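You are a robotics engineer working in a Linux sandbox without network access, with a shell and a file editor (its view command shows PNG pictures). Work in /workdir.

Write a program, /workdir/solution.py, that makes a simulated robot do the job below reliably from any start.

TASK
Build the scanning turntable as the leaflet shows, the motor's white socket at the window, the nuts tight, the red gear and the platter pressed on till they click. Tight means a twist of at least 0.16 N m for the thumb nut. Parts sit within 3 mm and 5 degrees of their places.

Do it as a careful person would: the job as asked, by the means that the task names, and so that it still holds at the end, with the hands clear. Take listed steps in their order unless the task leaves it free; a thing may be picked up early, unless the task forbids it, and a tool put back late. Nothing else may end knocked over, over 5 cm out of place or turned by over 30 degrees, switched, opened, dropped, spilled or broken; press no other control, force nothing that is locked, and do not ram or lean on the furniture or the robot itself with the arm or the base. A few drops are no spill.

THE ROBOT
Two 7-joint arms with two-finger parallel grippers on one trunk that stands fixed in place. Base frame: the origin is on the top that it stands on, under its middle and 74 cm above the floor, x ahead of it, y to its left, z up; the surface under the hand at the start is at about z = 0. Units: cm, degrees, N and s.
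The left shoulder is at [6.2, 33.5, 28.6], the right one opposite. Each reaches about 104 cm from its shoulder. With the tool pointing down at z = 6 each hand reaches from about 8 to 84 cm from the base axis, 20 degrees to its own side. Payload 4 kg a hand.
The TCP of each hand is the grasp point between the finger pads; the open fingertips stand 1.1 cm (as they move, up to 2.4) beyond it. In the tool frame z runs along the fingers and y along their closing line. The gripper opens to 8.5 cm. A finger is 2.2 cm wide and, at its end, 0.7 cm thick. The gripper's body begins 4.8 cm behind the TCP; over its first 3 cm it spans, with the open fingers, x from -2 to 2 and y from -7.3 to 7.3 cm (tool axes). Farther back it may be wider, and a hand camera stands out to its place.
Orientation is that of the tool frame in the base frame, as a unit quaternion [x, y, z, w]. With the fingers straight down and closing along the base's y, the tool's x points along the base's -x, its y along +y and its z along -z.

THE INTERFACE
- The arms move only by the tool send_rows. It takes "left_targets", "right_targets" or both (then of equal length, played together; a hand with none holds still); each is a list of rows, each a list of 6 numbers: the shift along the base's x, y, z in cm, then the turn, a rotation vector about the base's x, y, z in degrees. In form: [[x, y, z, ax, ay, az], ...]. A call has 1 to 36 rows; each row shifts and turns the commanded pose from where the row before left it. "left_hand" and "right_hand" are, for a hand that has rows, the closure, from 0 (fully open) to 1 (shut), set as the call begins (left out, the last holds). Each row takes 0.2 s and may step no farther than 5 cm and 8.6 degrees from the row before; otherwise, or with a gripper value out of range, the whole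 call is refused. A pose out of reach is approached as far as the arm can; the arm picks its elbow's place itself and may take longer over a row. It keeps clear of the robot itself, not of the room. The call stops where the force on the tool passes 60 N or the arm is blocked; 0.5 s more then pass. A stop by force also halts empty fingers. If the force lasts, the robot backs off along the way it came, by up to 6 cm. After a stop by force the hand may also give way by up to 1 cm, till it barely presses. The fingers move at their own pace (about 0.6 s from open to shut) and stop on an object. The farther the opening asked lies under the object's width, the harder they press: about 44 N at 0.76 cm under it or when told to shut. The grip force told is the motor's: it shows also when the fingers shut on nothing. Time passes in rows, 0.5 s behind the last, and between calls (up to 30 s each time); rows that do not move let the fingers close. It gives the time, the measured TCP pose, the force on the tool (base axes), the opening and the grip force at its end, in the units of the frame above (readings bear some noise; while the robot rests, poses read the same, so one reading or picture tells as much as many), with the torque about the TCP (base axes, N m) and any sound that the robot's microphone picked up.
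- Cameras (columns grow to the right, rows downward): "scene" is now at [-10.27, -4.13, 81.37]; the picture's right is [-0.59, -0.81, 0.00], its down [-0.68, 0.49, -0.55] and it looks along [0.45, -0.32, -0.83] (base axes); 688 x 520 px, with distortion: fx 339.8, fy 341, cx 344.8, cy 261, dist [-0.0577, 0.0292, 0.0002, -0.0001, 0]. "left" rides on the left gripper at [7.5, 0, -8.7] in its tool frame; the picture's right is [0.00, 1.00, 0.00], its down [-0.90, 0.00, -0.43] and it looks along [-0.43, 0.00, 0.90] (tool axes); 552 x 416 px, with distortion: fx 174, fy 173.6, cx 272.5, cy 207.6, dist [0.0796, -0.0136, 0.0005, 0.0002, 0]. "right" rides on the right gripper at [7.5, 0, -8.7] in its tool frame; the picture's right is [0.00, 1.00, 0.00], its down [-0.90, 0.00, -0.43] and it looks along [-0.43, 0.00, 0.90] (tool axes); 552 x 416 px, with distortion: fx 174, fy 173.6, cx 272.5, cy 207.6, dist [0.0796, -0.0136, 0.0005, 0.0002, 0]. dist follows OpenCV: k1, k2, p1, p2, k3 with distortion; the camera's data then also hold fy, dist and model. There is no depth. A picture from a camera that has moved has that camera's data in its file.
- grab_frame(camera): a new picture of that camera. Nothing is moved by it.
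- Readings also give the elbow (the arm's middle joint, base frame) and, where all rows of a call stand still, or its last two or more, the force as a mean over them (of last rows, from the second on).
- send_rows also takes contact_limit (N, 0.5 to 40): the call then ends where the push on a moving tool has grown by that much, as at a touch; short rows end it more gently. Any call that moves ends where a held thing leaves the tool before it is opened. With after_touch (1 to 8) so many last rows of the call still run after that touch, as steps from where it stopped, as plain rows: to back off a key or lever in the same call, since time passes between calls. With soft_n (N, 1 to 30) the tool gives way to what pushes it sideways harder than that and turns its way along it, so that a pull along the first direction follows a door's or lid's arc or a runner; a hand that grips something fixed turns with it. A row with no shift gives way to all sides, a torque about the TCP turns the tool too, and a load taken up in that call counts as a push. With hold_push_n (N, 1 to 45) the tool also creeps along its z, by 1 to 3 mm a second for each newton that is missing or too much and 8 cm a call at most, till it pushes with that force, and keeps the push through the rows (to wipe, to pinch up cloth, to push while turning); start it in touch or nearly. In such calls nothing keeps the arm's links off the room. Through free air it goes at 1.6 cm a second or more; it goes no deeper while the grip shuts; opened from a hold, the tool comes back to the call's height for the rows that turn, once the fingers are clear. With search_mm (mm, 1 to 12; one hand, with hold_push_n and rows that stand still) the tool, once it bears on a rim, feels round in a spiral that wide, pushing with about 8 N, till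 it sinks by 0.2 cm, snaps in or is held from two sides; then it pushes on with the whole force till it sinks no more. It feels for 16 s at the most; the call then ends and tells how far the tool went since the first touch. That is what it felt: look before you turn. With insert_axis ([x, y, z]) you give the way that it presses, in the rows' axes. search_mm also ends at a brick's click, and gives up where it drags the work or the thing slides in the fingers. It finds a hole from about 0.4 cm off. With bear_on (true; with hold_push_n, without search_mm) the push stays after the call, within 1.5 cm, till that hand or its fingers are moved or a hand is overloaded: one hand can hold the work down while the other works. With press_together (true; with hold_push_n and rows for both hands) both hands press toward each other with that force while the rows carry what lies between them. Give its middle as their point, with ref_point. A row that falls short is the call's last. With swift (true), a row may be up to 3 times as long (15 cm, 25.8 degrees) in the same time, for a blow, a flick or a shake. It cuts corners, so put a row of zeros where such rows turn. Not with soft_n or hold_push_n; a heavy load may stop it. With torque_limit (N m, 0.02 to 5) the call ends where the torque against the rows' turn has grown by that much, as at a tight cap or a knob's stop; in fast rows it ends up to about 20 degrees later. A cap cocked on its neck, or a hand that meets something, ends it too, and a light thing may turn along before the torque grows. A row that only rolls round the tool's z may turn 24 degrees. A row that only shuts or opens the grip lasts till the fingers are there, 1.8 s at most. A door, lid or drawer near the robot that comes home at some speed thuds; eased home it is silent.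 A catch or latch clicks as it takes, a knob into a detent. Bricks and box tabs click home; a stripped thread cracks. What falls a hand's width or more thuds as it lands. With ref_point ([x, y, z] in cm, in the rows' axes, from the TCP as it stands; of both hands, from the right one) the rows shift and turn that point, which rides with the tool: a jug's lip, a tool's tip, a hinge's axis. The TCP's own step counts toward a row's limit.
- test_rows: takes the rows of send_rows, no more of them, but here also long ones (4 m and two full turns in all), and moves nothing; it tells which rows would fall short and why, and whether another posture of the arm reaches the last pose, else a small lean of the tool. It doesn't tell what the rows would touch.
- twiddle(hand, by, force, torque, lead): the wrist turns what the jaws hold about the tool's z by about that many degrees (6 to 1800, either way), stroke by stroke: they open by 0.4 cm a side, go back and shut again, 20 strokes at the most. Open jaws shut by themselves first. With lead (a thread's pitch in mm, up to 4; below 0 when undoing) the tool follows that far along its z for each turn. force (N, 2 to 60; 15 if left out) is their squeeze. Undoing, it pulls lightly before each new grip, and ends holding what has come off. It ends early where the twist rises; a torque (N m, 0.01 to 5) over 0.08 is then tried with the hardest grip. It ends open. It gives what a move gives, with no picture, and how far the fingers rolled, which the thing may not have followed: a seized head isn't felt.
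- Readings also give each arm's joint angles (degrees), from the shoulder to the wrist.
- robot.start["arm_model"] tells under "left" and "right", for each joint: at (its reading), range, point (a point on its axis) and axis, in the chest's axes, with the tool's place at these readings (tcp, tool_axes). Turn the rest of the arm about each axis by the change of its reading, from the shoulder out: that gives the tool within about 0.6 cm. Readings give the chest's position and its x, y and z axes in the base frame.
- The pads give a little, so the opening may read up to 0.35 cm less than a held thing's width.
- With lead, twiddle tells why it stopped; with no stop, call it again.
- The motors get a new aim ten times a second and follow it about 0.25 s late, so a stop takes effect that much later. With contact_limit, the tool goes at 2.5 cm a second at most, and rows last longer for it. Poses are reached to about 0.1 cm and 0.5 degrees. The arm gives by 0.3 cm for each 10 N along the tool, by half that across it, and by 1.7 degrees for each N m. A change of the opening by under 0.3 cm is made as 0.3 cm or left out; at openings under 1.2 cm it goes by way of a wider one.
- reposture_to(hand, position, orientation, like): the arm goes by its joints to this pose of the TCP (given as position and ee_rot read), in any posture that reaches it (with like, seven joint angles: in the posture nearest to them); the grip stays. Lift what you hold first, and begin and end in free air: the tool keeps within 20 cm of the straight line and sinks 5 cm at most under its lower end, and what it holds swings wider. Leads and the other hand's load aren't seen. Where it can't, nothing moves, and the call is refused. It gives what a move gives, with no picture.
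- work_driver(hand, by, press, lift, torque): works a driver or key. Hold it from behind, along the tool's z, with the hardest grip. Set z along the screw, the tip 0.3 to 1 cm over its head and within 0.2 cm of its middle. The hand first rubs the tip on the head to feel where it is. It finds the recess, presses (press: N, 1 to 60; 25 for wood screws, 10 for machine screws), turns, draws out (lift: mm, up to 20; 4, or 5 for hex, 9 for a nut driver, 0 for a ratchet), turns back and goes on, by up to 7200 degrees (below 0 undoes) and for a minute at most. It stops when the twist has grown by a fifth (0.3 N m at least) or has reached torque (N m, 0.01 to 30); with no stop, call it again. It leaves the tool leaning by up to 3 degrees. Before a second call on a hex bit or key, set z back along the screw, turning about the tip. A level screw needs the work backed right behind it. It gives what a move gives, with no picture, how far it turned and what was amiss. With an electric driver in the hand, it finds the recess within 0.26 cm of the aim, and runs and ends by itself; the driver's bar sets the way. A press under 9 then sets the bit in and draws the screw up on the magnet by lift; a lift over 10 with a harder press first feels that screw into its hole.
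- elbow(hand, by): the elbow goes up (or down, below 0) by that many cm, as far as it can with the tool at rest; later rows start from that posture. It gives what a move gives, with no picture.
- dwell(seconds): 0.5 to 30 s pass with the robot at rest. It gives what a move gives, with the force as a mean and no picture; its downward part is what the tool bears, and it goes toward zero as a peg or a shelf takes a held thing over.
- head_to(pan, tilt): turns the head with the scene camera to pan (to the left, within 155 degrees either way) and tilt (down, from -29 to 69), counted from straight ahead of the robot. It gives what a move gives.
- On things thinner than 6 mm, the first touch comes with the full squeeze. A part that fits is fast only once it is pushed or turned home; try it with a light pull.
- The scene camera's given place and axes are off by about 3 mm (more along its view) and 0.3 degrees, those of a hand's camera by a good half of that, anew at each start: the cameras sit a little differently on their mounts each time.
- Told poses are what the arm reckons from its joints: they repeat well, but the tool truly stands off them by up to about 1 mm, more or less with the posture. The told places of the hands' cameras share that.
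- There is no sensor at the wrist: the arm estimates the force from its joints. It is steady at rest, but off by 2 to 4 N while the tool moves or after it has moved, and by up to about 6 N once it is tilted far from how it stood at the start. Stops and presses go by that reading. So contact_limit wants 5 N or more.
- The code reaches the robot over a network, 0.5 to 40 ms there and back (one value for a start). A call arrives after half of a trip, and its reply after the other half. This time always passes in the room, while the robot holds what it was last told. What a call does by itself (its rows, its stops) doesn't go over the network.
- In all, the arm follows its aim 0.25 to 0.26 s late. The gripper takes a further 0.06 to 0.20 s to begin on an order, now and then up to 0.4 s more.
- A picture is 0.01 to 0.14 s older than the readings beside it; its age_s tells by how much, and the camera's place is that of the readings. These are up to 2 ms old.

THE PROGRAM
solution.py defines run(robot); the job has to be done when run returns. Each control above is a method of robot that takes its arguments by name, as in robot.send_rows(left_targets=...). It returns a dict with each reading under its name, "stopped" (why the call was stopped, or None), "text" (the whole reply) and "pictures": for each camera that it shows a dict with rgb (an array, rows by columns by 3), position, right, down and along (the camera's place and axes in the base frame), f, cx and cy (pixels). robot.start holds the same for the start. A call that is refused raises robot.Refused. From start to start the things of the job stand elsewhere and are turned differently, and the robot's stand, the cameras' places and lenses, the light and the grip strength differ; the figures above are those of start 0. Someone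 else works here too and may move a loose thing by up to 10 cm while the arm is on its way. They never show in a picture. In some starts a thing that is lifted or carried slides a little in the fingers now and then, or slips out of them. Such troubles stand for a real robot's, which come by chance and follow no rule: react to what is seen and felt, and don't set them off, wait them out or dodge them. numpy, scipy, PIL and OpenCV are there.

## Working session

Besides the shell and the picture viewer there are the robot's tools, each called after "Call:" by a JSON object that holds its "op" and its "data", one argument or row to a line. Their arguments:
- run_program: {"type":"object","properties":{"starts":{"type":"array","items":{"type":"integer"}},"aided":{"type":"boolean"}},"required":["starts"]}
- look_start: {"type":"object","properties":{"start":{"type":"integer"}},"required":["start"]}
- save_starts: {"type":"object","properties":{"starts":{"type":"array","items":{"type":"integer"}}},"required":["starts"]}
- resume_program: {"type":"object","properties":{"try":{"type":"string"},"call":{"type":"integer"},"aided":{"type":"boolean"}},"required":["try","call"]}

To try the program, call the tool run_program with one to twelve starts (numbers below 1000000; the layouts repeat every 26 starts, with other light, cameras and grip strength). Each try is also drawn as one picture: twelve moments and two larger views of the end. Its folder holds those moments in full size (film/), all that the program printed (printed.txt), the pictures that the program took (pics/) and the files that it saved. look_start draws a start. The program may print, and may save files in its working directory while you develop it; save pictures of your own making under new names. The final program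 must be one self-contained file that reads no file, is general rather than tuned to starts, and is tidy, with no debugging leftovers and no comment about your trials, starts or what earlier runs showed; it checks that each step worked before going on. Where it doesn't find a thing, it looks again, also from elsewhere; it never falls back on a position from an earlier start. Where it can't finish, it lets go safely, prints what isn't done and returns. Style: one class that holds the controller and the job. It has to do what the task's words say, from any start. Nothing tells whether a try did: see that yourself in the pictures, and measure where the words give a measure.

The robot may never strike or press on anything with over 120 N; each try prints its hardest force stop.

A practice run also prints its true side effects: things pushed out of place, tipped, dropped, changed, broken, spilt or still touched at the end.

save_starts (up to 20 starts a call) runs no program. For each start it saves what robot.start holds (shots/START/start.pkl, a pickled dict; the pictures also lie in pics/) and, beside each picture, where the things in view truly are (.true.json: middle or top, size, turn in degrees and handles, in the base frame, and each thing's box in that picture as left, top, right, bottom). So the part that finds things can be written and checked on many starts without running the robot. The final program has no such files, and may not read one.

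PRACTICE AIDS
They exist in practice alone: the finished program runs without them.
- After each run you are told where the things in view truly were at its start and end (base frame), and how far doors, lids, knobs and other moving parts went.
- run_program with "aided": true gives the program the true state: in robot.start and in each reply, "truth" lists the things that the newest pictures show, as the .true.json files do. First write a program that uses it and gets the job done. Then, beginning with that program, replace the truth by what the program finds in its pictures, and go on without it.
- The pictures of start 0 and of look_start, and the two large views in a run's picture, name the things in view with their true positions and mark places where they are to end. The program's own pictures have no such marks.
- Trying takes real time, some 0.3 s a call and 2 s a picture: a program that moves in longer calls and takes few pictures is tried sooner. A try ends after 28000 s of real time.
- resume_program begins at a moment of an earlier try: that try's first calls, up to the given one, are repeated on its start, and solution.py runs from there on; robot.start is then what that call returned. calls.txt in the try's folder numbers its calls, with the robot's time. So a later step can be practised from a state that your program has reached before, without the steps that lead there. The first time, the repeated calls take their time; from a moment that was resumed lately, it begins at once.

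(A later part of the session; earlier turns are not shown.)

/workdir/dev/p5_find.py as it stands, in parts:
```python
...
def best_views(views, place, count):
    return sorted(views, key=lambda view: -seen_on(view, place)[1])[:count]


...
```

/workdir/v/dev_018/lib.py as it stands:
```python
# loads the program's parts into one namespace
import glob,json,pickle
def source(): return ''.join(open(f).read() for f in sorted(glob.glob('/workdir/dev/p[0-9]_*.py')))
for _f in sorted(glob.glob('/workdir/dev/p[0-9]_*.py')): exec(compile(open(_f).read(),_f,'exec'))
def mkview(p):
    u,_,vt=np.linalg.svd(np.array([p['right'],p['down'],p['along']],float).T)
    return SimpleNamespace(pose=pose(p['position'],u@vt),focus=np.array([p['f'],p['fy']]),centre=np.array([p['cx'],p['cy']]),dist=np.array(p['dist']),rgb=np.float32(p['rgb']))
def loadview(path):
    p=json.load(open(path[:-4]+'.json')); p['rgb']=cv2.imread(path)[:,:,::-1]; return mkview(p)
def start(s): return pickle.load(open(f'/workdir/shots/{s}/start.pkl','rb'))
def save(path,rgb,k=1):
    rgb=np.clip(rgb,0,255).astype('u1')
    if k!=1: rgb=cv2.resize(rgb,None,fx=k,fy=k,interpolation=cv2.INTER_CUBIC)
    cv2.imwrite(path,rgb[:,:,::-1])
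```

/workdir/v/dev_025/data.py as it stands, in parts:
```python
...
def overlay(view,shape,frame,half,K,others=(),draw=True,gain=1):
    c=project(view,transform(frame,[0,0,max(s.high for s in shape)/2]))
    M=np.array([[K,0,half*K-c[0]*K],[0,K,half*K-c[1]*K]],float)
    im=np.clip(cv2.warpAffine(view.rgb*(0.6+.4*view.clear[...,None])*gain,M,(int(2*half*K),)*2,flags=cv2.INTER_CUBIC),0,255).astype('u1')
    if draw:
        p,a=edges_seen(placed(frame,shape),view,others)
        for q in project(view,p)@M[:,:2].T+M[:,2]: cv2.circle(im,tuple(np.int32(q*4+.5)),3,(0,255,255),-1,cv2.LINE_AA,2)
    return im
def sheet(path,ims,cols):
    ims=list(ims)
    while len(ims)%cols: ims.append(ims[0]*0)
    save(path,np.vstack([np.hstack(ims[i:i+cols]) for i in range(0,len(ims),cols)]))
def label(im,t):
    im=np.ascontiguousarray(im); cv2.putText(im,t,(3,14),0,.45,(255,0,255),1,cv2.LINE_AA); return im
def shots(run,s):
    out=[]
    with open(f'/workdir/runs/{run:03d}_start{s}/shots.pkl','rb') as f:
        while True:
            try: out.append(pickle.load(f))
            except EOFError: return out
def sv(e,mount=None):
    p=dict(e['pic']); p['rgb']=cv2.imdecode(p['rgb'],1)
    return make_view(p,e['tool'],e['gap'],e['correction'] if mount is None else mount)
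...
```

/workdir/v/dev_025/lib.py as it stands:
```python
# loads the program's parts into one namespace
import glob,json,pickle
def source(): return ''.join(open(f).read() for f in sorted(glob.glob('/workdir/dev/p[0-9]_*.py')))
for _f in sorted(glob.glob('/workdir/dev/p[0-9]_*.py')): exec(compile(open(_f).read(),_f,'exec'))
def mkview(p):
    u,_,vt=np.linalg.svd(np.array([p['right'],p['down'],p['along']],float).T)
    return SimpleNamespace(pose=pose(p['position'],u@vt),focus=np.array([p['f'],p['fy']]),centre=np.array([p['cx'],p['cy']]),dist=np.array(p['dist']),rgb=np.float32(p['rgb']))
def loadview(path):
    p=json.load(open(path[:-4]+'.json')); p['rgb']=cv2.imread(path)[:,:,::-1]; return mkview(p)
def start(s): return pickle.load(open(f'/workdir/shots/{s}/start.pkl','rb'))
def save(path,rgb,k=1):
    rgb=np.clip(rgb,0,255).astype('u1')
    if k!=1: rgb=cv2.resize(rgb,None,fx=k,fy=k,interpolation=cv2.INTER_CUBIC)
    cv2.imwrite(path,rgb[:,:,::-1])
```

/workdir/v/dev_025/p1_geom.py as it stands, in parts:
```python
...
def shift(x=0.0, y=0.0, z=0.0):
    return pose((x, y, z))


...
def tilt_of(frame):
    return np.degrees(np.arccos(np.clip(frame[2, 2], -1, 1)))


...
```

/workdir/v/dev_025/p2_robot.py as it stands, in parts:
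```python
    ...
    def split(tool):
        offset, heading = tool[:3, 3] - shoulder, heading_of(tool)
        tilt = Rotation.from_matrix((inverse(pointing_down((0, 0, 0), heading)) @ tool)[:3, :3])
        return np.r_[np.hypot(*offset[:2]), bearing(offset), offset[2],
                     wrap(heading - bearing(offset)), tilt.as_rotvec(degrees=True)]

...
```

Call:
{"op": "run_program", "data": {
  "starts": [182,184,188,194,196,200],
  "aided": true
}}

```text
start 182: the program ran to its end; ended at 1346 s after 754 calls; force stops 0; side effects: none; picture: runs/026_start182/film.png
truly, at the start (base frame, cm): turntable base middle [46.7, -16.7, 5.6], turned 0.0 degrees; turntable motor middle [34.5, -28.7, 4.3], turned 90.0 degrees; nylon spacer middle [59.2, -28.7, 2.1], turned 0.0 degrees; planet bearing middle [64.5, -28.7, 2.4], turned 0.0 degrees; planet gear middle [78.0, -32.7, 1.8], turned -118.0 degrees; nylon spacer middle [59.2, -23.9, 2.1], turned 0.0 degrees; planet bearing middle [64.5, -23.9, 2.4], turned 0.0 degrees; planet gear middle [71.7, -20.6, 1.8], turned 0.0 degrees; nylon spacer middle [59.2, -19.1, 2.1], turned 0.0 degrees; planet bearing middle [64.5, -19.1, 2.4], turned 0.0 degrees; planet gear middle [73.1, -9.9, 1.8], turned 90.0 degrees; ring gear middle [21.0, -25.5, 2.3], turned 0.0 degrees; gear bridge middle [61.7, -10.6, 1.9], turned 0.0 degrees; sun gear middle [34.9, -22.2, 2.6], turned 0.0 degrees; thumb nut middle [34.9, -36.7, 0.7], turned 65.0 degrees; thumb nut middle [45.1, -28.3, 1.9], turned -177.0 degrees
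truly, at the end (base frame, cm): turntable base middle [46.7, -16.7, 5.6], turned 0.0 degrees; turntable motor middle [24.6, -28.8, 3.6], turned 91.0 degrees; nylon spacer middle [59.2, -28.7, 2.1], turned 0.0 degrees; planet bearing middle [64.5, -28.7, 2.4], turned 0.0 degrees; planet gear middle [78.0, -32.7, 1.8], turned -118.0 degrees; nylon spacer middle [59.2, -23.9, 2.1], turned 0.0 degrees; planet bearing middle [64.5, -23.9, 2.4], turned 0.0 degrees; planet gear middle [72.1, -20.4, 1.8], turned 0.0 degrees; nylon spacer middle [54.3, -6.7, 1.7], turned 173.0 degrees; planet bearing middle [70.6, -27.8, 1.6], turned -28.0 degrees; planet gear middle [73.1, -9.8, 1.8], turned 90.0 degrees; ring gear middle [27.6, -14.5, 2.3], turned -77.0 degrees; gear bridge middle [62.0, -10.3, 1.9], turned -16.0 degrees; sun gear middle [37.7, -27.6, 2.6], turned 14.0 degrees; thumb nut middle [34.9, -36.7, 0.7], turned 65.0 degrees; thumb nut middle [45.2, -30.7, 1.9], turned 123.0 degrees

start 184: the program ran to its end; ended at 1250 s after 753 calls; force stops 0; side effects: none; picture: runs/026_start184/film.png
truly, at the start (base frame, cm): turntable base middle [41.2, 3.0, 5.6], turned 91.0 degrees; turntable motor middle [53.4, -9.1, 4.3], turned -179.0 degrees; nylon spacer middle [53.0, 15.6, 2.1], turned 91.0 degrees; planet bearing middle [52.9, 20.9, 2.4], turned 91.0 degrees; planet gear middle [52.8, 28.1, 1.8], turned 91.0 degrees; nylon spacer middle [48.2, 15.6, 2.1], turned 91.0 degrees; planet bearing middle [48.1, 20.9, 2.4], turned 91.0 degrees; planet gear middle [42.1, 28.5, 1.8], turned 22.0 degrees; nylon spacer middle [43.4, 15.5, 2.1], turned 91.0 degrees; planet bearing middle [43.3, 20.8, 2.4], turned 91.0 degrees; planet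 gear middle [33.2, 30.2, 1.8], turned 25.0 degrees; ring gear middle [50.4, -22.6, 2.3], turned 91.0 degrees; gear bridge middle [34.8, 17.9, 1.9], turned 91.0 degrees; sun gear middle [46.9, -8.8, 2.6], turned 91.0 degrees; thumb nut middle [62.0, -9.5, 0.7], turned 93.0 degrees; thumb nut middle [54.2, 3.2, 1.9], turned 91.0 degrees
truly, at the end (base frame, cm): turntable base middle [41.2, 3.0, 5.6], turned 91.0 degrees; turntable motor middle [49.8, -8.8, 4.3], turned 120.0 degrees; nylon spacer middle [53.0, 15.6, 2.1], turned 91.0 degrees; planet bearing middle [52.9, 20.9, 2.4], turned 91.0 degrees; planet gear middle [52.8, 28.1, 1.8], turned 91.0 degrees; nylon spacer middle [48.2, 15.6, 2.1], turned 91.0 degrees; planet bearing middle [48.1, 20.9, 2.4], turned 91.0 degrees; planet gear middle [42.1, 28.6, 1.8], turned 22.0 degrees; nylon spacer middle [41.6, 12.0, 1.7], turned 110.0 degrees; planet bearing middle [37.1, 20.9, 1.6], turned 166.0 degrees; planet gear middle [33.2, 30.2, 1.8], turned 25.0 degrees; ring gear middle [50.4, -22.6, 2.3], turned 91.0 degrees; gear bridge middle [34.4, 12.9, 1.9], turned -14.0 degrees; sun gear middle [51.0, -22.4, 2.6], turned 60.0 degrees; thumb nut middle [62.0, -9.5, 0.7], turned 93.0 degrees; thumb nut middle [55.6, -5.9, 2.4], turned 31.0 degrees

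start 188: the program ran to its end; ended at 1572 s after 909 calls; force stops 0; side effects: tt nut on the floor; picture: runs/026_start188/film.png
truly, at the start (base frame, cm): turntable base middle [45.0, -17.1, 5.6], turned 0.0 degrees; turntable motor middle [34.5, -29.2, 4.3], turned -8.0 degrees; nylon spacer middle [57.5, -29.1, 2.1], turned 0.0 degrees; planet bearing middle [62.8, -29.1, 2.4], turned 0.0 degrees; planet gear middle [78.5, -32.8, 1.4], turned 82.0 degrees; nylon spacer middle [57.5, -24.3, 2.1], turned 0.0 degrees; planet bearing middle [62.8, -24.3, 2.4], turned 0.0 degrees; planet gear middle [70.0, -20.9, 1.8], turned 0.0 degrees; nylon spacer middle [57.5, -19.5, 2.1], turned 0.0 degrees; planet bearing middle [62.8, -19.5, 2.4], turned 0.0 degrees; planet gear middle [69.8, -9.2, 1.8], turned 21.0 degrees; ring gear middle [19.3, -25.9, 2.3], turned 0.0 degrees; gear bridge middle [60.0, -11.0, 1.9], turned 0.0 degrees; sun gear middle [33.2, -22.6, 2.6], turned 0.0 degrees; thumb nut middle [36.5, -36.2, 0.7], turned -156.0 degrees; thumb nut middle [42.8, -34.1, 1.0], turned -153.0 degrees
truly, at the end (base frame, cm): turntable base middle [45.0, -17.1, 5.6], turned 0.0 degrees; turntable motor middle [50.9, -28.1, 4.3], turned -105.0 degrees; nylon spacer middle [57.5, -29.1, 2.1], turned 0.0 degrees; planet bearing middle [62.8, -29.1, 2.4], turned 0.0 degrees; planet gear middle [78.6, -32.9, 1.4], turned 82.0 degrees; nylon spacer middle [57.5, -24.3, 2.1], turned 0.0 degrees; planet bearing middle [62.8, -24.3, 2.4], turned 0.0 degrees; planet gear middle [70.6, -20.9, 1.8], turned -12.0 degrees; nylon spacer middle [69.1, -28.6, 1.7], turned 17.0 degrees; planet bearing middle [64.7, -14.7, 1.6], turned -71.0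 degrees; planet gear middle [69.8, -9.2, 1.8], turned 21.0 degrees; ring gear middle [24.1, -28.1, 2.3], turned -30.0 degrees; gear bridge middle [58.6, -11.1, 1.9], turned -1.0 degrees; sun gear middle [37.7, -28.1, 2.6], turned -31.0 degrees; thumb nut middle [46.5, -107.2, -72.8], turned 173.0 degrees; thumb nut middle [43.2, -34.3, 1.0], turned -131.0 degrees

start 194: the program ran to its end; ended at 1437 s after 839 calls; force stops 0; side effects: none; picture: runs/026_start194/film.png
truly, at the start (base frame, cm): turntable base middle [36.9, -6.5, 5.6], turned 137.0 degrees; turntable motor middle [54.0, -6.1, 4.3], turned -133.0 degrees; nylon spacer middle [36.0, 10.8, 2.1], turned 137.0 degrees; planet bearing middle [32.2, 14.5, 2.4], turned 137.0 degrees; planet gear middle [23.4, 25.9, 1.8], turned 124.0 degrees; nylon spacer middle [32.7, 7.3, 2.1], turned 137.0 degrees; planet bearing middle [28.9, 11.0, 2.4], turned 137.0 degrees; planet gear middle [19.6, 16.9, 1.8], turned -138.0 degrees; nylon spacer middle [29.4, 3.8, 2.1], turned 137.0 degrees; planet bearing middle [25.6, 7.5, 2.4], turned 137.0 degrees; planet gear middle [15.7, 7.5, 1.8], turned 137.0 degrees; ring gear middle [61.7, -17.7, 2.3], turned 137.0 degrees; gear bridge middle [21.2, -2.2, 1.9], turned -140.0 degrees; sun gear middle [49.3, -10.5, 2.6], turned 137.0 degrees; thumb nut middle [53.8, 1.8, 0.7], turned -90.0 degrees; thumb nut middle [47.1, 7.3, 1.0], turned 0.0 degrees
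truly, at the end (base frame, cm): turntable base middle [36.9, -6.5, 5.6], turned 137.0 degrees; turntable motor middle [51.2, -8.6, 4.3], turned 120.0 degrees; nylon spacer middle [36.0, 10.8, 2.1], turned 137.0 degrees; planet bearing middle [32.2, 14.5, 2.4], turned 137.0 degrees; planet gear middle [23.4, 25.9, 1.8], turned 124.0 degrees; nylon spacer middle [32.7, 7.3, 2.1], turned 137.0 degrees; planet bearing middle [28.9, 11.0, 2.4], turned 137.0 degrees; planet gear middle [19.6, 16.9, 1.8], turned -138.0 degrees; nylon spacer middle [31.8, -0.1, 1.7], turned 125.0 degrees; planet bearing middle [19.7, 6.4, 1.6], turned -13.0 degrees; planet gear middle [13.2, 10.3, 1.8], turned 140.0 degrees; ring gear middle [62.8, -15.9, 2.3], turned 135.0 degrees; gear bridge middle [21.1, -2.3, 1.9], turned 105.0 degrees; sun gear middle [52.8, -33.1, 2.6], turned 120.0 degrees; thumb nut middle [53.8, 1.8, 0.7], turned -90.0 degrees; thumb nut middle [47.1, 7.3, 1.0], turned 1.0 degrees

start 196: the program ran to its end; ended at 1405 s after 721 calls; force stops 0; side effects: none; picture: runs/026_start196/film.png
truly, at the start (base frame, cm): turntable base middle [45.0, -17.1, 5.6], turned 0.0 degrees; turntable motor middle [31.2, -32.4, 4.3], turned 154.0 degrees; nylon spacer middle [57.5, -29.1, 2.1], turned 0.0 degrees; planet bearing middle [62.8, -29.1, 2.4], turned 0.0 degrees; planet gear middle [78.8, -30.9, 1.5], turned -3.0 degrees; nylon spacer middle [57.5, -24.3, 2.1], turned 0.0 degrees; planet bearing middle [62.8, -24.3, 2.4], turned 0.0 degrees; planet gear middle [70.0, -20.9, 1.8], turned 0.0 degrees; nylon spacer middle [57.5, -19.5, 2.1], turned 0.0 degrees; planet bearing middle [62.8, -19.5, 2.4], turned 0.0 degrees; planet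 gear middle [77.3, -11.5, 1.8], turned 129.0 degrees; ring gear middle [19.3, -25.9, 2.3], turned 0.0 degrees; gear bridge middle [59.4, -10.1, 1.9], turned 179.0 degrees; sun gear middle [30.7, -22.4, 2.6], turned -55.0 degrees; thumb nut middle [37.3, -34.1, 1.0], turned -162.0 degrees; thumb nut middle [44.3, -32.3, 1.9], turned 70.0 degrees
truly, at the end (base frame, cm): turntable base middle [45.1, -17.1, 5.6], turned 0.0 degrees; turntable motor middle [26.1, -39.7, 2.4], turned -169.0 degrees; nylon spacer middle [57.5, -29.1, 2.1], turned 0.0 degrees; planet bearing middle [62.8, -29.1, 2.4], turned 0.0 degrees; planet gear middle [78.8, -30.9, 1.5], turned -3.0 degrees; nylon spacer middle [57.5, -24.3, 2.1], turned 0.0 degrees; planet bearing middle [62.8, -24.3, 2.4], turned -1.0 degrees; planet gear middle [70.6, -22.3, 1.8], turned 0.0 degrees; nylon spacer middle [52.3, -21.6, 1.9], turned 1.0 degrees; planet bearing middle [65.4, -24.1, 2.3], turned 134.0 degrees; planet gear middle [77.3, -11.5, 1.8], turned 129.0 degrees; ring gear middle [25.7, -28.0, 2.3], turned 60.0 degrees; gear bridge middle [49.8, -15.5, 5.6], turned 129.0 degrees; sun gear middle [51.0, -28.2, 2.6], turned -105.0 degrees; thumb nut middle [37.2, -34.1, 1.0], turned -162.0 degrees; thumb nut middle [43.5, -31.3, 1.9], turned 77.0 degrees

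start 200: the program ran to its end; ended at 1370 s after 779 calls; force stops 0; side effects: none; picture: runs/026_start200/film.png
truly, at the start (base frame, cm): turntable base middle [42.1, 0.0, 5.6], turned 90.0 degrees; turntable motor middle [61.8, -7.9, 3.1], turned 130.0 degrees; nylon spacer middle [54.1, 12.5, 2.1], turned 90.0 degrees; planet bearing middle [54.1, 17.8, 2.4], turned 90.0 degrees; planet gear middle [57.4, 31.9, 1.8], turned 78.0 degrees; nylon spacer middle [49.3, 12.5, 2.1], turned 90.0 degrees; planet bearing middle [49.3, 17.8, 2.4], turned 90.0 degrees; planet gear middle [41.4, 31.4, 1.8], turned -3.0 degrees; nylon spacer middle [44.5, 12.5, 2.1], turned 90.0 degrees; planet bearing middle [44.5, 17.8, 2.4], turned 90.0 degrees; planet gear middle [34.1, 33.4, 1.7], turned -1.0 degrees; ring gear middle [50.9, -25.7, 2.3], turned 90.0 degrees; gear bridge middle [34.0, 15.0, 1.9], turned -93.0 degrees; sun gear middle [47.6, -11.8, 2.6], turned 90.0 degrees; thumb nut middle [55.1, -6.0, 1.9], turned 90.0 degrees; thumb nut middle [57.0, -0.5, 1.9], turned 27.0 degrees
truly, at the end (base frame, cm): turntable base middle [42.1, 0.0, 5.6], turned 90.0 degrees; turntable motor middle [56.7, -11.5, 3.6], turned 128.0 degrees; nylon spacer middle [54.1, 12.5, 2.1], turned 90.0 degrees; planet bearing middle [54.1, 17.8, 2.4], turned 90.0 degrees; planet gear middle [57.4, 31.9, 1.8], turned 78.0 degrees; nylon spacer middle [49.3, 12.5, 2.1], turned 90.0 degrees; planet bearing middle [49.3, 17.8, 2.4], turned 90.0 degrees; planet gear middle [39.6, 25.5, 1.8], turned 0.0 degrees; nylon spacer middle [32.3, 7.5, 1.7], turned 143.0 degrees; planet bearing middle [32.2, 7.5, 2.6], turned 137.0 degrees; planet gear middle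 [34.1, 33.5, 1.6], turned -1.0 degrees; ring gear middle [53.1, -27.0, 2.3], turned 90.0 degrees; gear bridge middle [36.1, 14.2, 1.9], turned 150.0 degrees; sun gear middle [48.5, -11.9, 2.6], turned 29.0 degrees; thumb nut middle [55.1, -6.0, 1.9], turned 90.0 degrees; thumb nut middle [57.0, -0.5, 1.9], turned 27.0 degrees
```

```bash
cd /workdir/runs; for s in 182 184 188 194 196 200; do grep -E " DROP | SETUP |CRASH" 026_start$s/notes.txt | cut -d' ' -f4- | sed -E "s/^/$s /; s/kind=//; s/how=//; s/at=at//; s/res=//; s/msgs=//; s/DROP //; s/0 / /g; s/0\]/]/g; s/the [a-z]+ //g" | cut -c1-190; done | sort -k2,2 -s
```

```text
184 SETUP ring what=is no longer where it was seen
184 SETUP planet what=slipped out of the fingers
182 bearing way [62.9 -19.7 1.6]tilt0z[1.2 1.9]r16.5 shots184 OK 
184 bearing way [40.9 17.5 1.6]tilt180z[1.2 1.9]r14.5 shots163 OK 
188 bearing way [58.5 -17.3 1.6]tilt0z[1.2 1.9]r13.5 shots184 OK 
194 bearing way [26.0 4.9 1.6]tilt180z[1.2 1.9]r15.8 shots178 OK 
196 bearing lift [65.4 -24.1 2.3]tilt90z[0.9 3.7]r21.4 shots163 FAIL lies where can't take it;lies where can't take it
20 bearing lift [40.3 21.7 1.6]tilt180z[1.2 1.9]r21.7 shots204 OK 
182 bridge way [60.2 -11.1 1.9]tilt0z[1.2 2.5]r14.6 shots61 OK 
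182 bridge lift [61.6 -8.9 1.9]tilt0z[1.2 2.5]r16.8 shots22 OK 
184 bridge way [34.6 13.1 1.9]tilt180z[1.2 2.5]r12.1 shots56 FAIL did not close properly on the bridge;did not close properly on the bridge
188 bridge way [59.3 -10.0 1.9]tilt180z[1.2 2.5]r16. shots56 FAIL wont lie;wont lie
194 bridge way [22.9 -2.6 1.9]tilt0z[1.2 2.5]r14.5 shots56 OK 
194 bridge way [27.2 -3.7 1.9]tilt0z[1.2 2.5]r10.1 shots239 OK 
196 bridge lift [59.3 -10.2 1.9]tilt0z[1.2 2.5]r15.9 shots61 OK 
196 bridge way [49.8 -15.5 5.6]tilt54z[1.7 9.5]r5. shots211 FAIL not found;not found
20 bridge way [36.7 12.6 1.9]tilt0z[1.2 2.5]r13.7 shots87 OK 
20 bridge way [36.6 10.0 1.9]tilt0z[1.2 2.5]r11.3 shots24 OK 
182 motor lift [26.8 -28.6 3.7]tilt87z[1.2 6.3]r23.2 shots19 FAIL not found;not found
184 motor way [48.8 -9.9 4.3]tilt0z[1.2 7.4]r15. shots19 OK 
184 motor way [49.5 -7.5 3.3]tilt90z[1.2 5.4]r13.4 shots182 OK 
188 motor lift [32.9 -26.9 4.3]tilt0z[1.2 7.4]r15.5 shots19 OK 
188 motor way [52.3 -26.0 4.3]tilt0z[1.2 7.4]r11.5 shots203 OK 
194 motor lift [54.1 -6.3 4.3]tilt0z[1.2 7.4]r17.2 shots19 OK 
194 motor lift [47.8 -3.5 4.3]tilt0z[1.2 7.4]r11.4 shots197 OK 
196 motor lift [26.1 -39.7 2.4]tilt90z[0.0 4.8]r29.4 shots19 FAIL not found;not found
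20 motor lift [56.7 -11.5 3.6]tilt90z[1.2 6.0]r18.6 shots19 FAIL not found;is no longer where it was seen;is no longer where it was seen
182 nut way [45.3 -27.5 1.9]tilt0z[1.2 2.6]r11. shots238 OK 
184 nut way [50.6 -0.1 1.9]tilt180z[1.2 2.6]r9.9 shots224 FAIL is no longer where it was seen;is no longer where it was seen
188 nut way [46.5 -107.2 -72.8]tilt90z[-74.4 -71.2]r90.1 shots245 FAIL not found;not found
194 nut lift at=unseen shots257 OK 
196 nut lift [45.1 -32.2 1.9]tilt0z[1.2 2.6]r15. shots235 OK 
20 nut lift at=unseen shots258 OK 
182 planet lift [71.8 -20.3 1.8]tilt0z[1.2 2.4]r25.3 shots148 OK 
188 planet way [66.2 -18.4 2.5]tilt18z[0.9 4.2]r21.3 shots148 OK 
194 planet lift [15.6 7.3 1.8]tilt0z[1.2 2.4]r25.4 shots11 OK 
196 planet lift [70.0 -21.1 1.8]tilt0z[1.2 2.4]r25.2 shots115 OK 
20 planet lift [41.3 31.5 1.8]tilt0z[1.2 2.4]r31.4 shots168 OK 
182 platter way at=unseen shots97 FAIL is no longer where it was seen;is no longer where it was seen;is no longer where it was seen
184 platter way at=unseen shots101 OK 
188 platter way at=unseen shots13 OK 
194 platter way at=unseen shots92 OK 
196 platter way at=unseen shots97 OK 
20 platter way at=unseen shots123 FAIL not found;not found;is no longer where it was seen
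182 ring lift [18.1 -24.8 2.3]tilt0z[1.2 3.3]r29.7 shots79 FAIL something is in of laying down;there is no room to lay down;there is no room to lay down
188 ring way [20.8 -24.5 2.3]tilt0z[1.2 3.3]r25.3 shots112 OK 
194 ring lift [61.5 -17.4 2.3]tilt0z[1.2 3.3]r26.9 shots74 OK 
196 ring way [30.9 -21.6 4.0]tilt14z[1.2 6.8]r14.8 shots79 OK 
20 ring way [50.8 -25.3 2.3]tilt0z[1.2 3.3]r26.8 shots105 OK 
182 spacer way [56.4 -14.8 1.7]tilt0z[1.2 2.2]r9.8 shots166 OK 
184 spacer way [41.6 12.0 1.7]tilt0z[1.2 2.2]r8.9 shots133 FAIL lies where can't take it;lies where can't take it
188 spacer lift [57.5 -19.4 2.1]tilt0z[1.6 2.6]r12.7 shots166 OK 
194 spacer way [31.8 -0.1 1.7]tilt0z[1.2 2.2]r8.2 shots128 FAIL is no longer where it was seen;falls short of its aim;lies where can't take it
196 spacer way [52.3 -21.6 1.9]tilt90z[1.0 2.8]r8.4 shots133 FAIL lies where can't take it;lies where can't take it
20 spacer way [43.3 10.3 1.7]tilt0z[1.2 2.2]r10.3 shots186 OK 
182 sun way [35.5 -22.1 2.6]tilt0z[1.2 3.9]r12.5 shots43 OK 
182 sun way [38.1 -27.7 2.6]tilt0z[1.2 3.9]r14. shots202 OK 
184 sun lift [43.6 -8.7 2.6]tilt0z[1.2 3.9]r12. shots38 OK 
184 sun lift [50.7 -22.5 2.6]tilt0z[1.2 3.9]r27.2 shots206 OK 
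188 sun way [33.5 -22.3 2.6]tilt0z[1.2 3.9]r12.6 shots38 OK 
188 sun way [38.5 -27.4 2.6]tilt0z[1.2 3.9]r12.2 shots227 OK 
194 sun lift [49.4 -10.5 2.6]tilt0z[1.2 3.9]r13.1 shots38 OK 
194 sun lift [53.7 -32.2 2.6]tilt0z[1.2 3.9]r30.7 shots221 OK 
196 sun way [30.1 -22.7 2.6]tilt0z[1.2 3.9]r15.9 shots43 OK 
196 sun way [51.5 -27.1 2.6]tilt0z[1.2 3.9]r11.8 shots193 OK 
20 sun lift [47.6 -11.8 2.6]tilt0z[1.2 3.9]r13.1 shots69 OK 
20 sun way [47.8 -10.9 2.6]tilt0z[1.2 3.9]r12.4 shots222 OK 
```

```bash
cd /workdir/dev; sed -n '/^def finger_boxes/,/^def hand_points/p' p2_robot.py; cat > t35.py <<'E'
from data import *
from t18 import job
import re
for s,kind in ((184,'spacer'),(194,'spacer'),(196,'spacer'),(196,'bearing'),(184,'nut'),(182,'platter'),(200,'platter'),(200,'motor'),(184,'ring')):
    L=open(f'/workdir/runs/026_start{s}/notes.txt').read().split('\n')
    i=[i for i,l in enumerate(L) if (f'DROP kind={kind}' in l and 'FAIL' in l) or f'SETUP kind={kind}' in l][0]
    j=max([k for k in range(i) if ' DROP ' in L[k] or 'SETUP' in L[k]]+[0])
    print('==',s,kind)
    for l in L[j+1:i]:
        if re.search('inspect|TROUBLE|last look|SHORT|relay',l): print('  ',re.sub(r'^\d+ c\d+ ','',l)[:150])
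E
python t35.py | cut -c1-150
```

```text
def finger_boxes(gap):
    """Boxes (x0, x1, y0, y1, z0, z1) in the tool frame that enclose the fingers and the palm."""
    tip, pad = fingertip(gap), gap / 2
    steps = [(PAD_HALF, 0.8, 2.0, 0.0), (1.15, 1.15, 3.0, 2.0), (1.4, 1.7, 3.8, 3.0),
             (1.4, 2.5, 4.4, 3.8), (2.0, 3.1, tip + 4.8, 4.4)]
    fingers = [(-half, half, *sorted((side * pad, side * (pad + thick))), tip - back, tip - front)
               for half, thick, back, front in steps for side in (-1, 1)]
    return fingers + [(-2.0, 2.0, -7.3, 7.3, -9.0, -4.8)]


def box_points(box, spacing):
    """Points on the faces of a box."""
    axes = [np.linspace(a, b, int(np.ceil((b - a) / spacing)) + 1) for a, b in np.reshape(box, (3, 2))]
    points = np.stack(np.meshgrid(*axes), -1).reshape(-1, 3)
    return points[(np.isclose(points, box[::2]) | np.isclose(points, box[1::2])).any(1)]


@lru_cache
def hand_points(gap):
== 184 spacer
   #131 inspect kind=spacer score=1.19 colour=0.83 frame=[43.43 15.59 1.60 yaw0.0 tilt0] true=d[-0.03 -0.09 0.00]tilt0yaw91.0
   #132 last look kind=spacer score=0.56 moved=[0.00 0.00]
   #145 inspect kind=spacer score=0.76 colour=0.55 frame=[30.63 24.46 0.20 yaw-0.0 tilt20] true=d[11.14 -12.45 1.03]tilt0yaw110.0
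   #145 TROUBLE what=the spacer lies where the hand can't take it
   #158 inspect kind=spacer score=0.75 colour=0.54 frame=[30.50 24.45 0.27 yaw-0.0 tilt13] true=d[11.21 -12.45 0.94]tilt0yaw110.0
   #158 TROUBLE what=the spacer lies where the hand can't take it
== 194 spacer
   #126 inspect kind=spacer score=1.12 colour=0.81 frame=[29.42 3.76 1.60 yaw0.0 tilt0] true=d[-0.02 0.04 0.00]tilt0yaw137.0
   #127 last look kind=spacer score=0.32 moved=[0.00 0.00]
   #140 TROUBLE what=the spacer is no longer where it was seen
   #152 SHORT target=[-5.53 -1.12 13.85 yaw41.9 tilt168] tool=[-1.39 7.26 13.77 yaw42.8 tilt175] joints=[96.50 24.90 -8.80 110.40 11.10 43.20 -69.60] 
   #152 SHORT target=[-5.53 -1.12 13.85 yaw41.9 tilt168] tool=[3.89 1.92 18.84 yaw38.0 tilt170] joints=[79.00 13.30 -26.00 118.60 20.20 46.90 -79.60] 
   #152 TROUBLE what=the arm falls short of its aim
   #173 inspect kind=spacer score=0.74 colour=0.52 frame=[14.02 0.65 0.16 yaw-0.4 tilt12] true=d[17.84 -0.66 1.05]tilt0yaw125.0
   #173 TROUBLE what=the spacer lies where the hand can't take it
== 196 spacer
   #131 inspect kind=spacer score=1.06 colour=0.83 frame=[57.55 -19.62 1.60 yaw0.0 tilt0] true=d[-0.05 0.12 0.00]tilt0yaw0.0
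   #132 last look kind=spacer score=0.50 moved=[0.00 0.00]
   #145 inspect kind=spacer score=1.65 colour=0.57 frame=[26.27 -35.97 0.69 yaw-2.6 tilt90] true=d[26.06 14.87 1.21]tilt90yaw1.0
   #145 TROUBLE what=the spacer lies where the hand can't take it
   #158 inspect kind=spacer score=1.41 colour=0.58 frame=[26.03 -36.94 0.69 yaw169.3 tilt90] true=d[26.18 14.85 1.21]tilt90yaw1.0
   #158 TROUBLE what=the spacer lies where the hand can't take it
== 196 bearing
   #161 inspect kind=bearing score=1.02 colour=0.87 frame=[62.85 -19.62 2.00 yaw0.0 tilt0] true=d[-0.05 0.12 0.05]tilt0yaw0.0
   #162 last look kind=bearing score=0.59 moved=[0.00 0.00]
   #175 inspect kind=bearing score=0.67 colour=0.50 frame=[75.23 -6.64 0.41 yaw0.1 tilt20] true=d[-9.83 -17.58 1.56]tilt90yaw134.0
   #175 TROUBLE what=the bearing lies where the hand can't take it
   #188 inspect kind=bearing score=0.68 colour=0.49 frame=[75.21 -6.64 0.39 yaw0.2 tilt20] true=d[-9.80 -17.57 1.58]tilt90yaw134.0
   #188 TROUBLE what=the bearing lies where the hand can't take it
== 184 nut
   #222 inspect kind=nut score=1.14 colour=0.99 frame=[54.23 3.25 1.20 yaw0.0 tilt0] true=d[-0.03 -0.15 0.00]tilt0yaw91.0
   #223 last look kind=nut score=0.77 moved=[0.00 0.00]
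   #236 inspect kind=nut score=0.84 colour=0.81 frame=[50.69 0.04 2.60 yaw0.0 tilt180] true=d[-0.09 -0.14 -0.00]tilt180yaw-164.0
   #236 relay way=[-42.00 0.35 0.00] pick=[51.81 -0.61 4.02 yaw150.0 tilt138] put=[56.53 -7.63 3.82 yaw-60.0 tilt132]
   #237 last look kind=nut score=0.68 moved=[0.10 -0.10]
   #240 inspect kind=nut score=0.65 colour=0.79 frame=[56.02 -6.44 2.40 yaw-150.0 tilt89] true=d[-0.07 -0.07 -0.00]tilt90yaw31.0
   #240 relay way=[48.00 -0.35 0.00] pick=[54.67 -4.11 3.91 yaw-60.1 tilt139] put=[56.50 -5.34 3.92 yaw-45.0 tilt132]
   #241 last look kind=nut score=0.21 moved=[0.00 -0.10]
   #241 TROUBLE what=the nut is no longer where it was seen
   #254 inspect kind=nut score=0.64 colour=0.81 frame=[55.98 -6.46 2.41 yaw-150.0 tilt89] true=d[-0.03 -0.05 -0.03]tilt90yaw31.0
   #254 relay way=[48.00 -0.35 0.00] pick=[54.63 -4.13 3.95 yaw-60.1 tilt139] put=[56.50 -5.34 3.92 yaw-45.0 tilt132]
   #255 last look kind=nut score=0.22 moved=[0.00 -0.10]
   #255 TROUBLE what=the nut is no longer where it was seen
== 182 platter
   #95 inspect kind=platter score=1.14 colour=0.90 frame=[30.13 -11.49 1.20 yaw0.0 tilt0] true=None
   #96 last look kind=platter score=0.74 moved=[0.00 0.00]
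   #109 TROUBLE what=the platter is no longer where it was seen
   #122 TROUBLE what=the platter is no longer where it was seen
   #143 TROUBLE what=the platter is no longer where it was seen
== 200 platter
   #121 inspect kind=platter score=1.28 colour=0.97 frame=[37.01 -16.51 1.20 yaw0.0 tilt0] true=None
   #122 last look kind=platter score=0.72 moved=[0.00 0.00]
   #132 TROUBLE what=not found
   #142 TROUBLE what=not found
   #163 TROUBLE what=the platter is no longer where it was seen
== 200 motor
   #17 inspect kind=motor score=1.12 colour=0.68 frame=[61.57 -8.01 0.00 yaw40.5 tilt0] true=d[0.23 0.11 0.00]tilt0yaw130.0
   #18 last look kind=motor score=0.59 moved=[0.00 0.00]
   #28 TROUBLE what=not found
   #42 TROUBLE what=the motor is no longer where it was seen
   #64 TROUBLE what=the motor is no longer where it was seen
== 184 ring
```

```bash
cd /workdir/dev; cat > t36.py <<'E'
from data import *
C=[(184,'spacer',133,(41.6,12,1.7)),(194,'spacer',128,(31.8,-.1,1.7)),(196,'spacer',133,(52.3,-21.6,1.9)),(196,'bearing',163,(65.4,-24.1,2.3)),(182,'motor',19,(26.8,-28.6,3.7)),(196,'motor',19,(26.1,-39.7,2.4)),(200,'motor',19,(56.7,-11.5,3.6)),(196,'bridge',211,(49.8,-15.5,5.6))]
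if __name__=='__main__':
  ims=[]
  for s,kind,i,c in C:
    S=shots(26,s); V=[sv(e) for e in S[i:i+10]]; c=np.array(c); half=35 if RADII[kind]<2 else 70
    for v in best_views(V,c,3): ims.append(label(overlay(v,SHAPES[kind],shift(*c)@shift(z=-HEIGHTS[kind]/2),half,105/half,draw=False,gain=1.15),f'{s} {kind}'))
  sheet('/workdir/tmp.png',ims,6)
E
python t36.py
```

```text
(no output)
```

View /workdir/tmp.png

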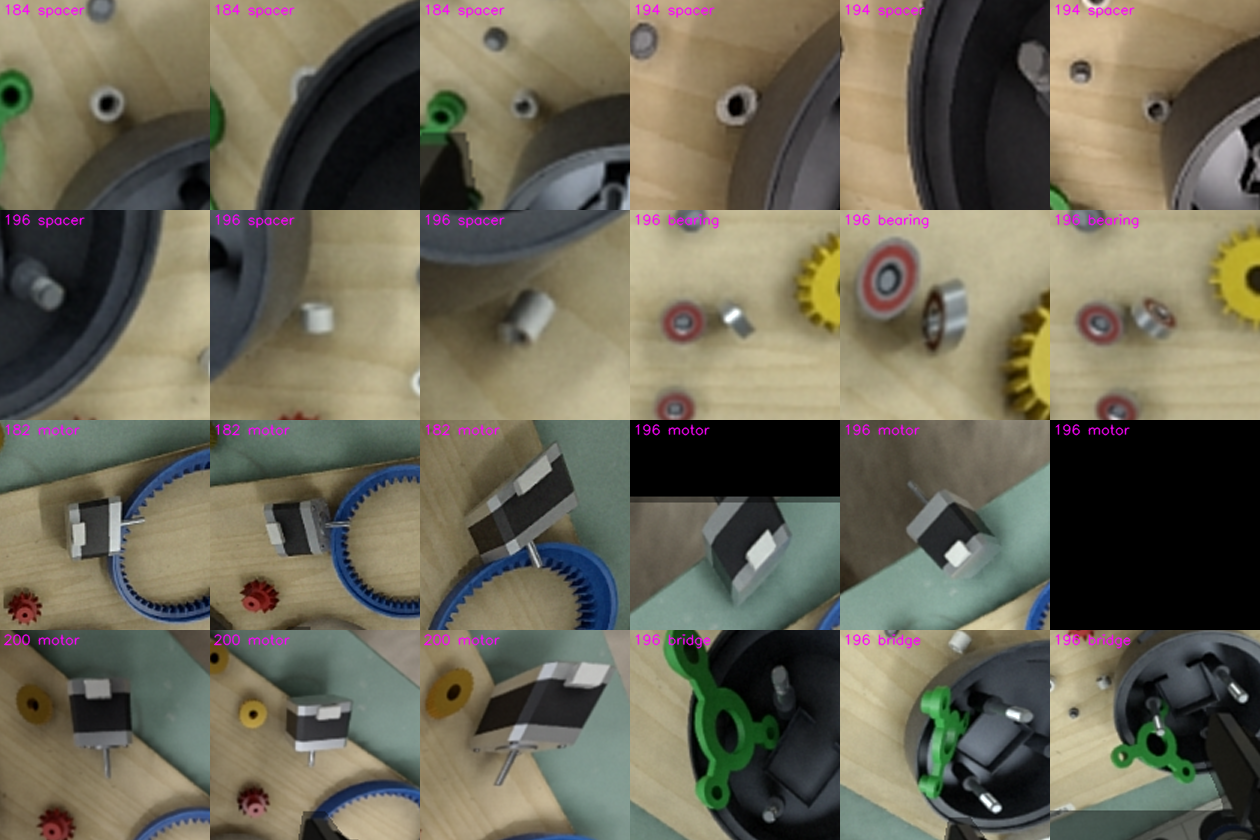

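```bash
cd /workdir/dev; cat t19.py; sed -n '/^def make_view/,/^def project/p' p4_see.py p2_robot.py | head -50; cat > t37.py <<'E'
from data import *
ims=[]
for s,i in ((182,97),(200,123)):
    S=shots(26,s); V=[sv(e) for e in S[i:i+10]]; c=S[i]['base'][:3,3]+5*UP
    for v in best_views(V,c,3): ims.append(np.uint8(cv2.resize(v.rgb,(414,312),interpolation=cv2.INTER_AREA)))
S=shots(26,184)
for i in (240,241,255): ims.append(np.uint8(cv2.resize(overlay(sv(S[i]),SHAPES['nut'],[p for p in S[241]['loose'] if p.kind=='nut' and tilt_of(p.frame)>60][0].frame,50,3),(414,312))))
sheet('/workdir/tmp.png',ims,3)
E
python t37.py
```

```text
from t18 import *
import sys
for a in sys.argv[1:]:
    run,s=map(int,a.split(':')); A=shots(run,s); e=A[14]; j=job(e); it=iter(A[:10]); j.go=lambda *a:None; j.viewpoint=lambda *a:None
    j.snapshot=lambda:(lambda x:(dict(x['pic'],rgb=cv2.imdecode(x['pic']['rgb'],1)),x['tool'],x['gap']))(next(it))
    import lib; C=[]; loc=lib.locate
    def spy(*a): p=loc(*a); C.append(p); return p
    lib.locate=spy; t0=time.time(); j.survey(); lib.locate=loc; dt=time.time()-t0
    T=[t for x in A[:10] for t in x['truth'] or []]; out=[]
    for p in C:
        real=any(p is q for q in j.loose); ts=[t for t in T if KIND[t['name']]==p.kind]
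        t=min(ts,key=lambda t:np.linalg.norm(t['centre']-centre_of(p.kind,p.frame))) if ts else None; d=np.linalg.norm(t['centre']-centre_of(p.kind,p.frame)) if t else 9
        odd=d<3 and (d>.3+.9*(p.kind=='bridge')+.3*(p.kind=='motor') or abs(t['tilt']-tilt_of(p.frame))>5)
        tot=p.score+p.colour+p.match
        if (real and (tot<2.4 or odd)) or (not real and tot>1.85): out.append(f"{'' if real else 'x'}{p.kind[:4]} {p.score:.2f}/{p.colour:.2f}/{p.match:.2f} t{tilt_of(p.frame):.0f} {transform(inverse(j.board),p.frame[:3,3]).round()[:2]}"+(f" ODD d{d:.1f} t{t['tilt']}" if odd else ''))
    print(a,len(j.loose),f'{dt:.0f}s',' | '.join(out),flush=True)
def make_view(picture, tool=None, gap=0.0, mount=np.eye(4)):
    """A picture with its camera, which sits off its told place by mount, and where the fingers hide it."""
    left, _, right = np.linalg.svd(np.transpose([picture[axis] for axis in ("right", "down", "along")]))
    rgb = np.float32(picture["rgb"])
    view = SimpleNamespace(pose=pose(picture["position"], left @ right) @ mount, rgb=rgb,
                           focus=np.array([picture["f"], picture["fy"]]), dist=picture["dist"],
                           centre=np.array([picture["cx"], picture["cy"]]),
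                           tones=cv2.GaussianBlur(np.log(rgb + 20), (0, 0), 0.7),
                           clear=np.zeros(rgb.shape[:2], np.float32))
    view.clear[3:-3, 3:-3] = 1
    if tool is not None:
        for box in finger_boxes(gap):
            hull = cv2.convexHull(np.int32(project(view, transform(tool, box_points(box, 1.0))).round()))
            cv2.fillConvexPoly(view.clear, hull, 0)
        view.clear[300:] = 0
        view.clear = cv2.erode(view.clear, np.ones((3, 3)))
    dx, dy = (cv2.Sobel(view.tones, -1, *order, scale=1 / 8) for order in ((1, 0), (0, 1)))
    energy = (dx * dx + dy * dy).sum(-1)
    scale = np.maximum(energy, 1.5 * cv2.GaussianBlur(energy, (0, 0), 1.5)) + 3 * np.median(energy)
    view.grain = np.stack([(dx * dx - dy * dy).sum(-1), 2 * (dx * dy).sum(-1)], -1) / scale[..., None]
    return view


def normals(view, points, along):
    """Where a view shows points of an edge, and the direction across the edge there."""
    pixels = project(view, points)
    return pixels, unit(project(view, points + 0.01 * along) - pixels)[:, ::-1] * (1, -1)


def support(view, pixels, across):
    """From -1 to 1: how well the picture has an edge at each pixel that is crossed in this direction."""
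    x, y = across.T
    return (sample(view.grain, pixels) * np.stack([x * x - y * y, 2 * x * y], -1)).sum(-1)


def nearest_edges(view, pixels, across, width):
    """The picture's edges within this width of the pixels, and a weight for each."""
    steps = np.arange(-width - 1, width + 1.1, 0.5)
    profile = sample(view.tones, pixels[:, None] + steps[:, None] * across[:, None])
    slope = np.linalg.norm(profile[:, 2:] - profile[:, :-2], axis=-1)
    before, here, after = slope[:, :-2], slope[:, 1:-1], slope[:, 2:]
    peaks = here * (here >= np.maximum(before, after)) / (1 + (steps[2:-2] / width) ** 2)
    best = np.arange(len(pixels)), peaks.argmax(1)
    offset = steps[2:-2][best[1]] + 0.25 * ((after - before) / np.maximum(2 * here - before - after, 1e-6))[best]
    weight = (peaks[best] > 0).astype(float)
    found = pixels + (offset * weight)[:, None] * across
    return found, weight * np.maximum(support(view, found, across), 0)


def refine(shape, frame, views, slack, others=(), widths=(2.5, 1.5, 1.0), mount_slack=np.zeros(6)):
```

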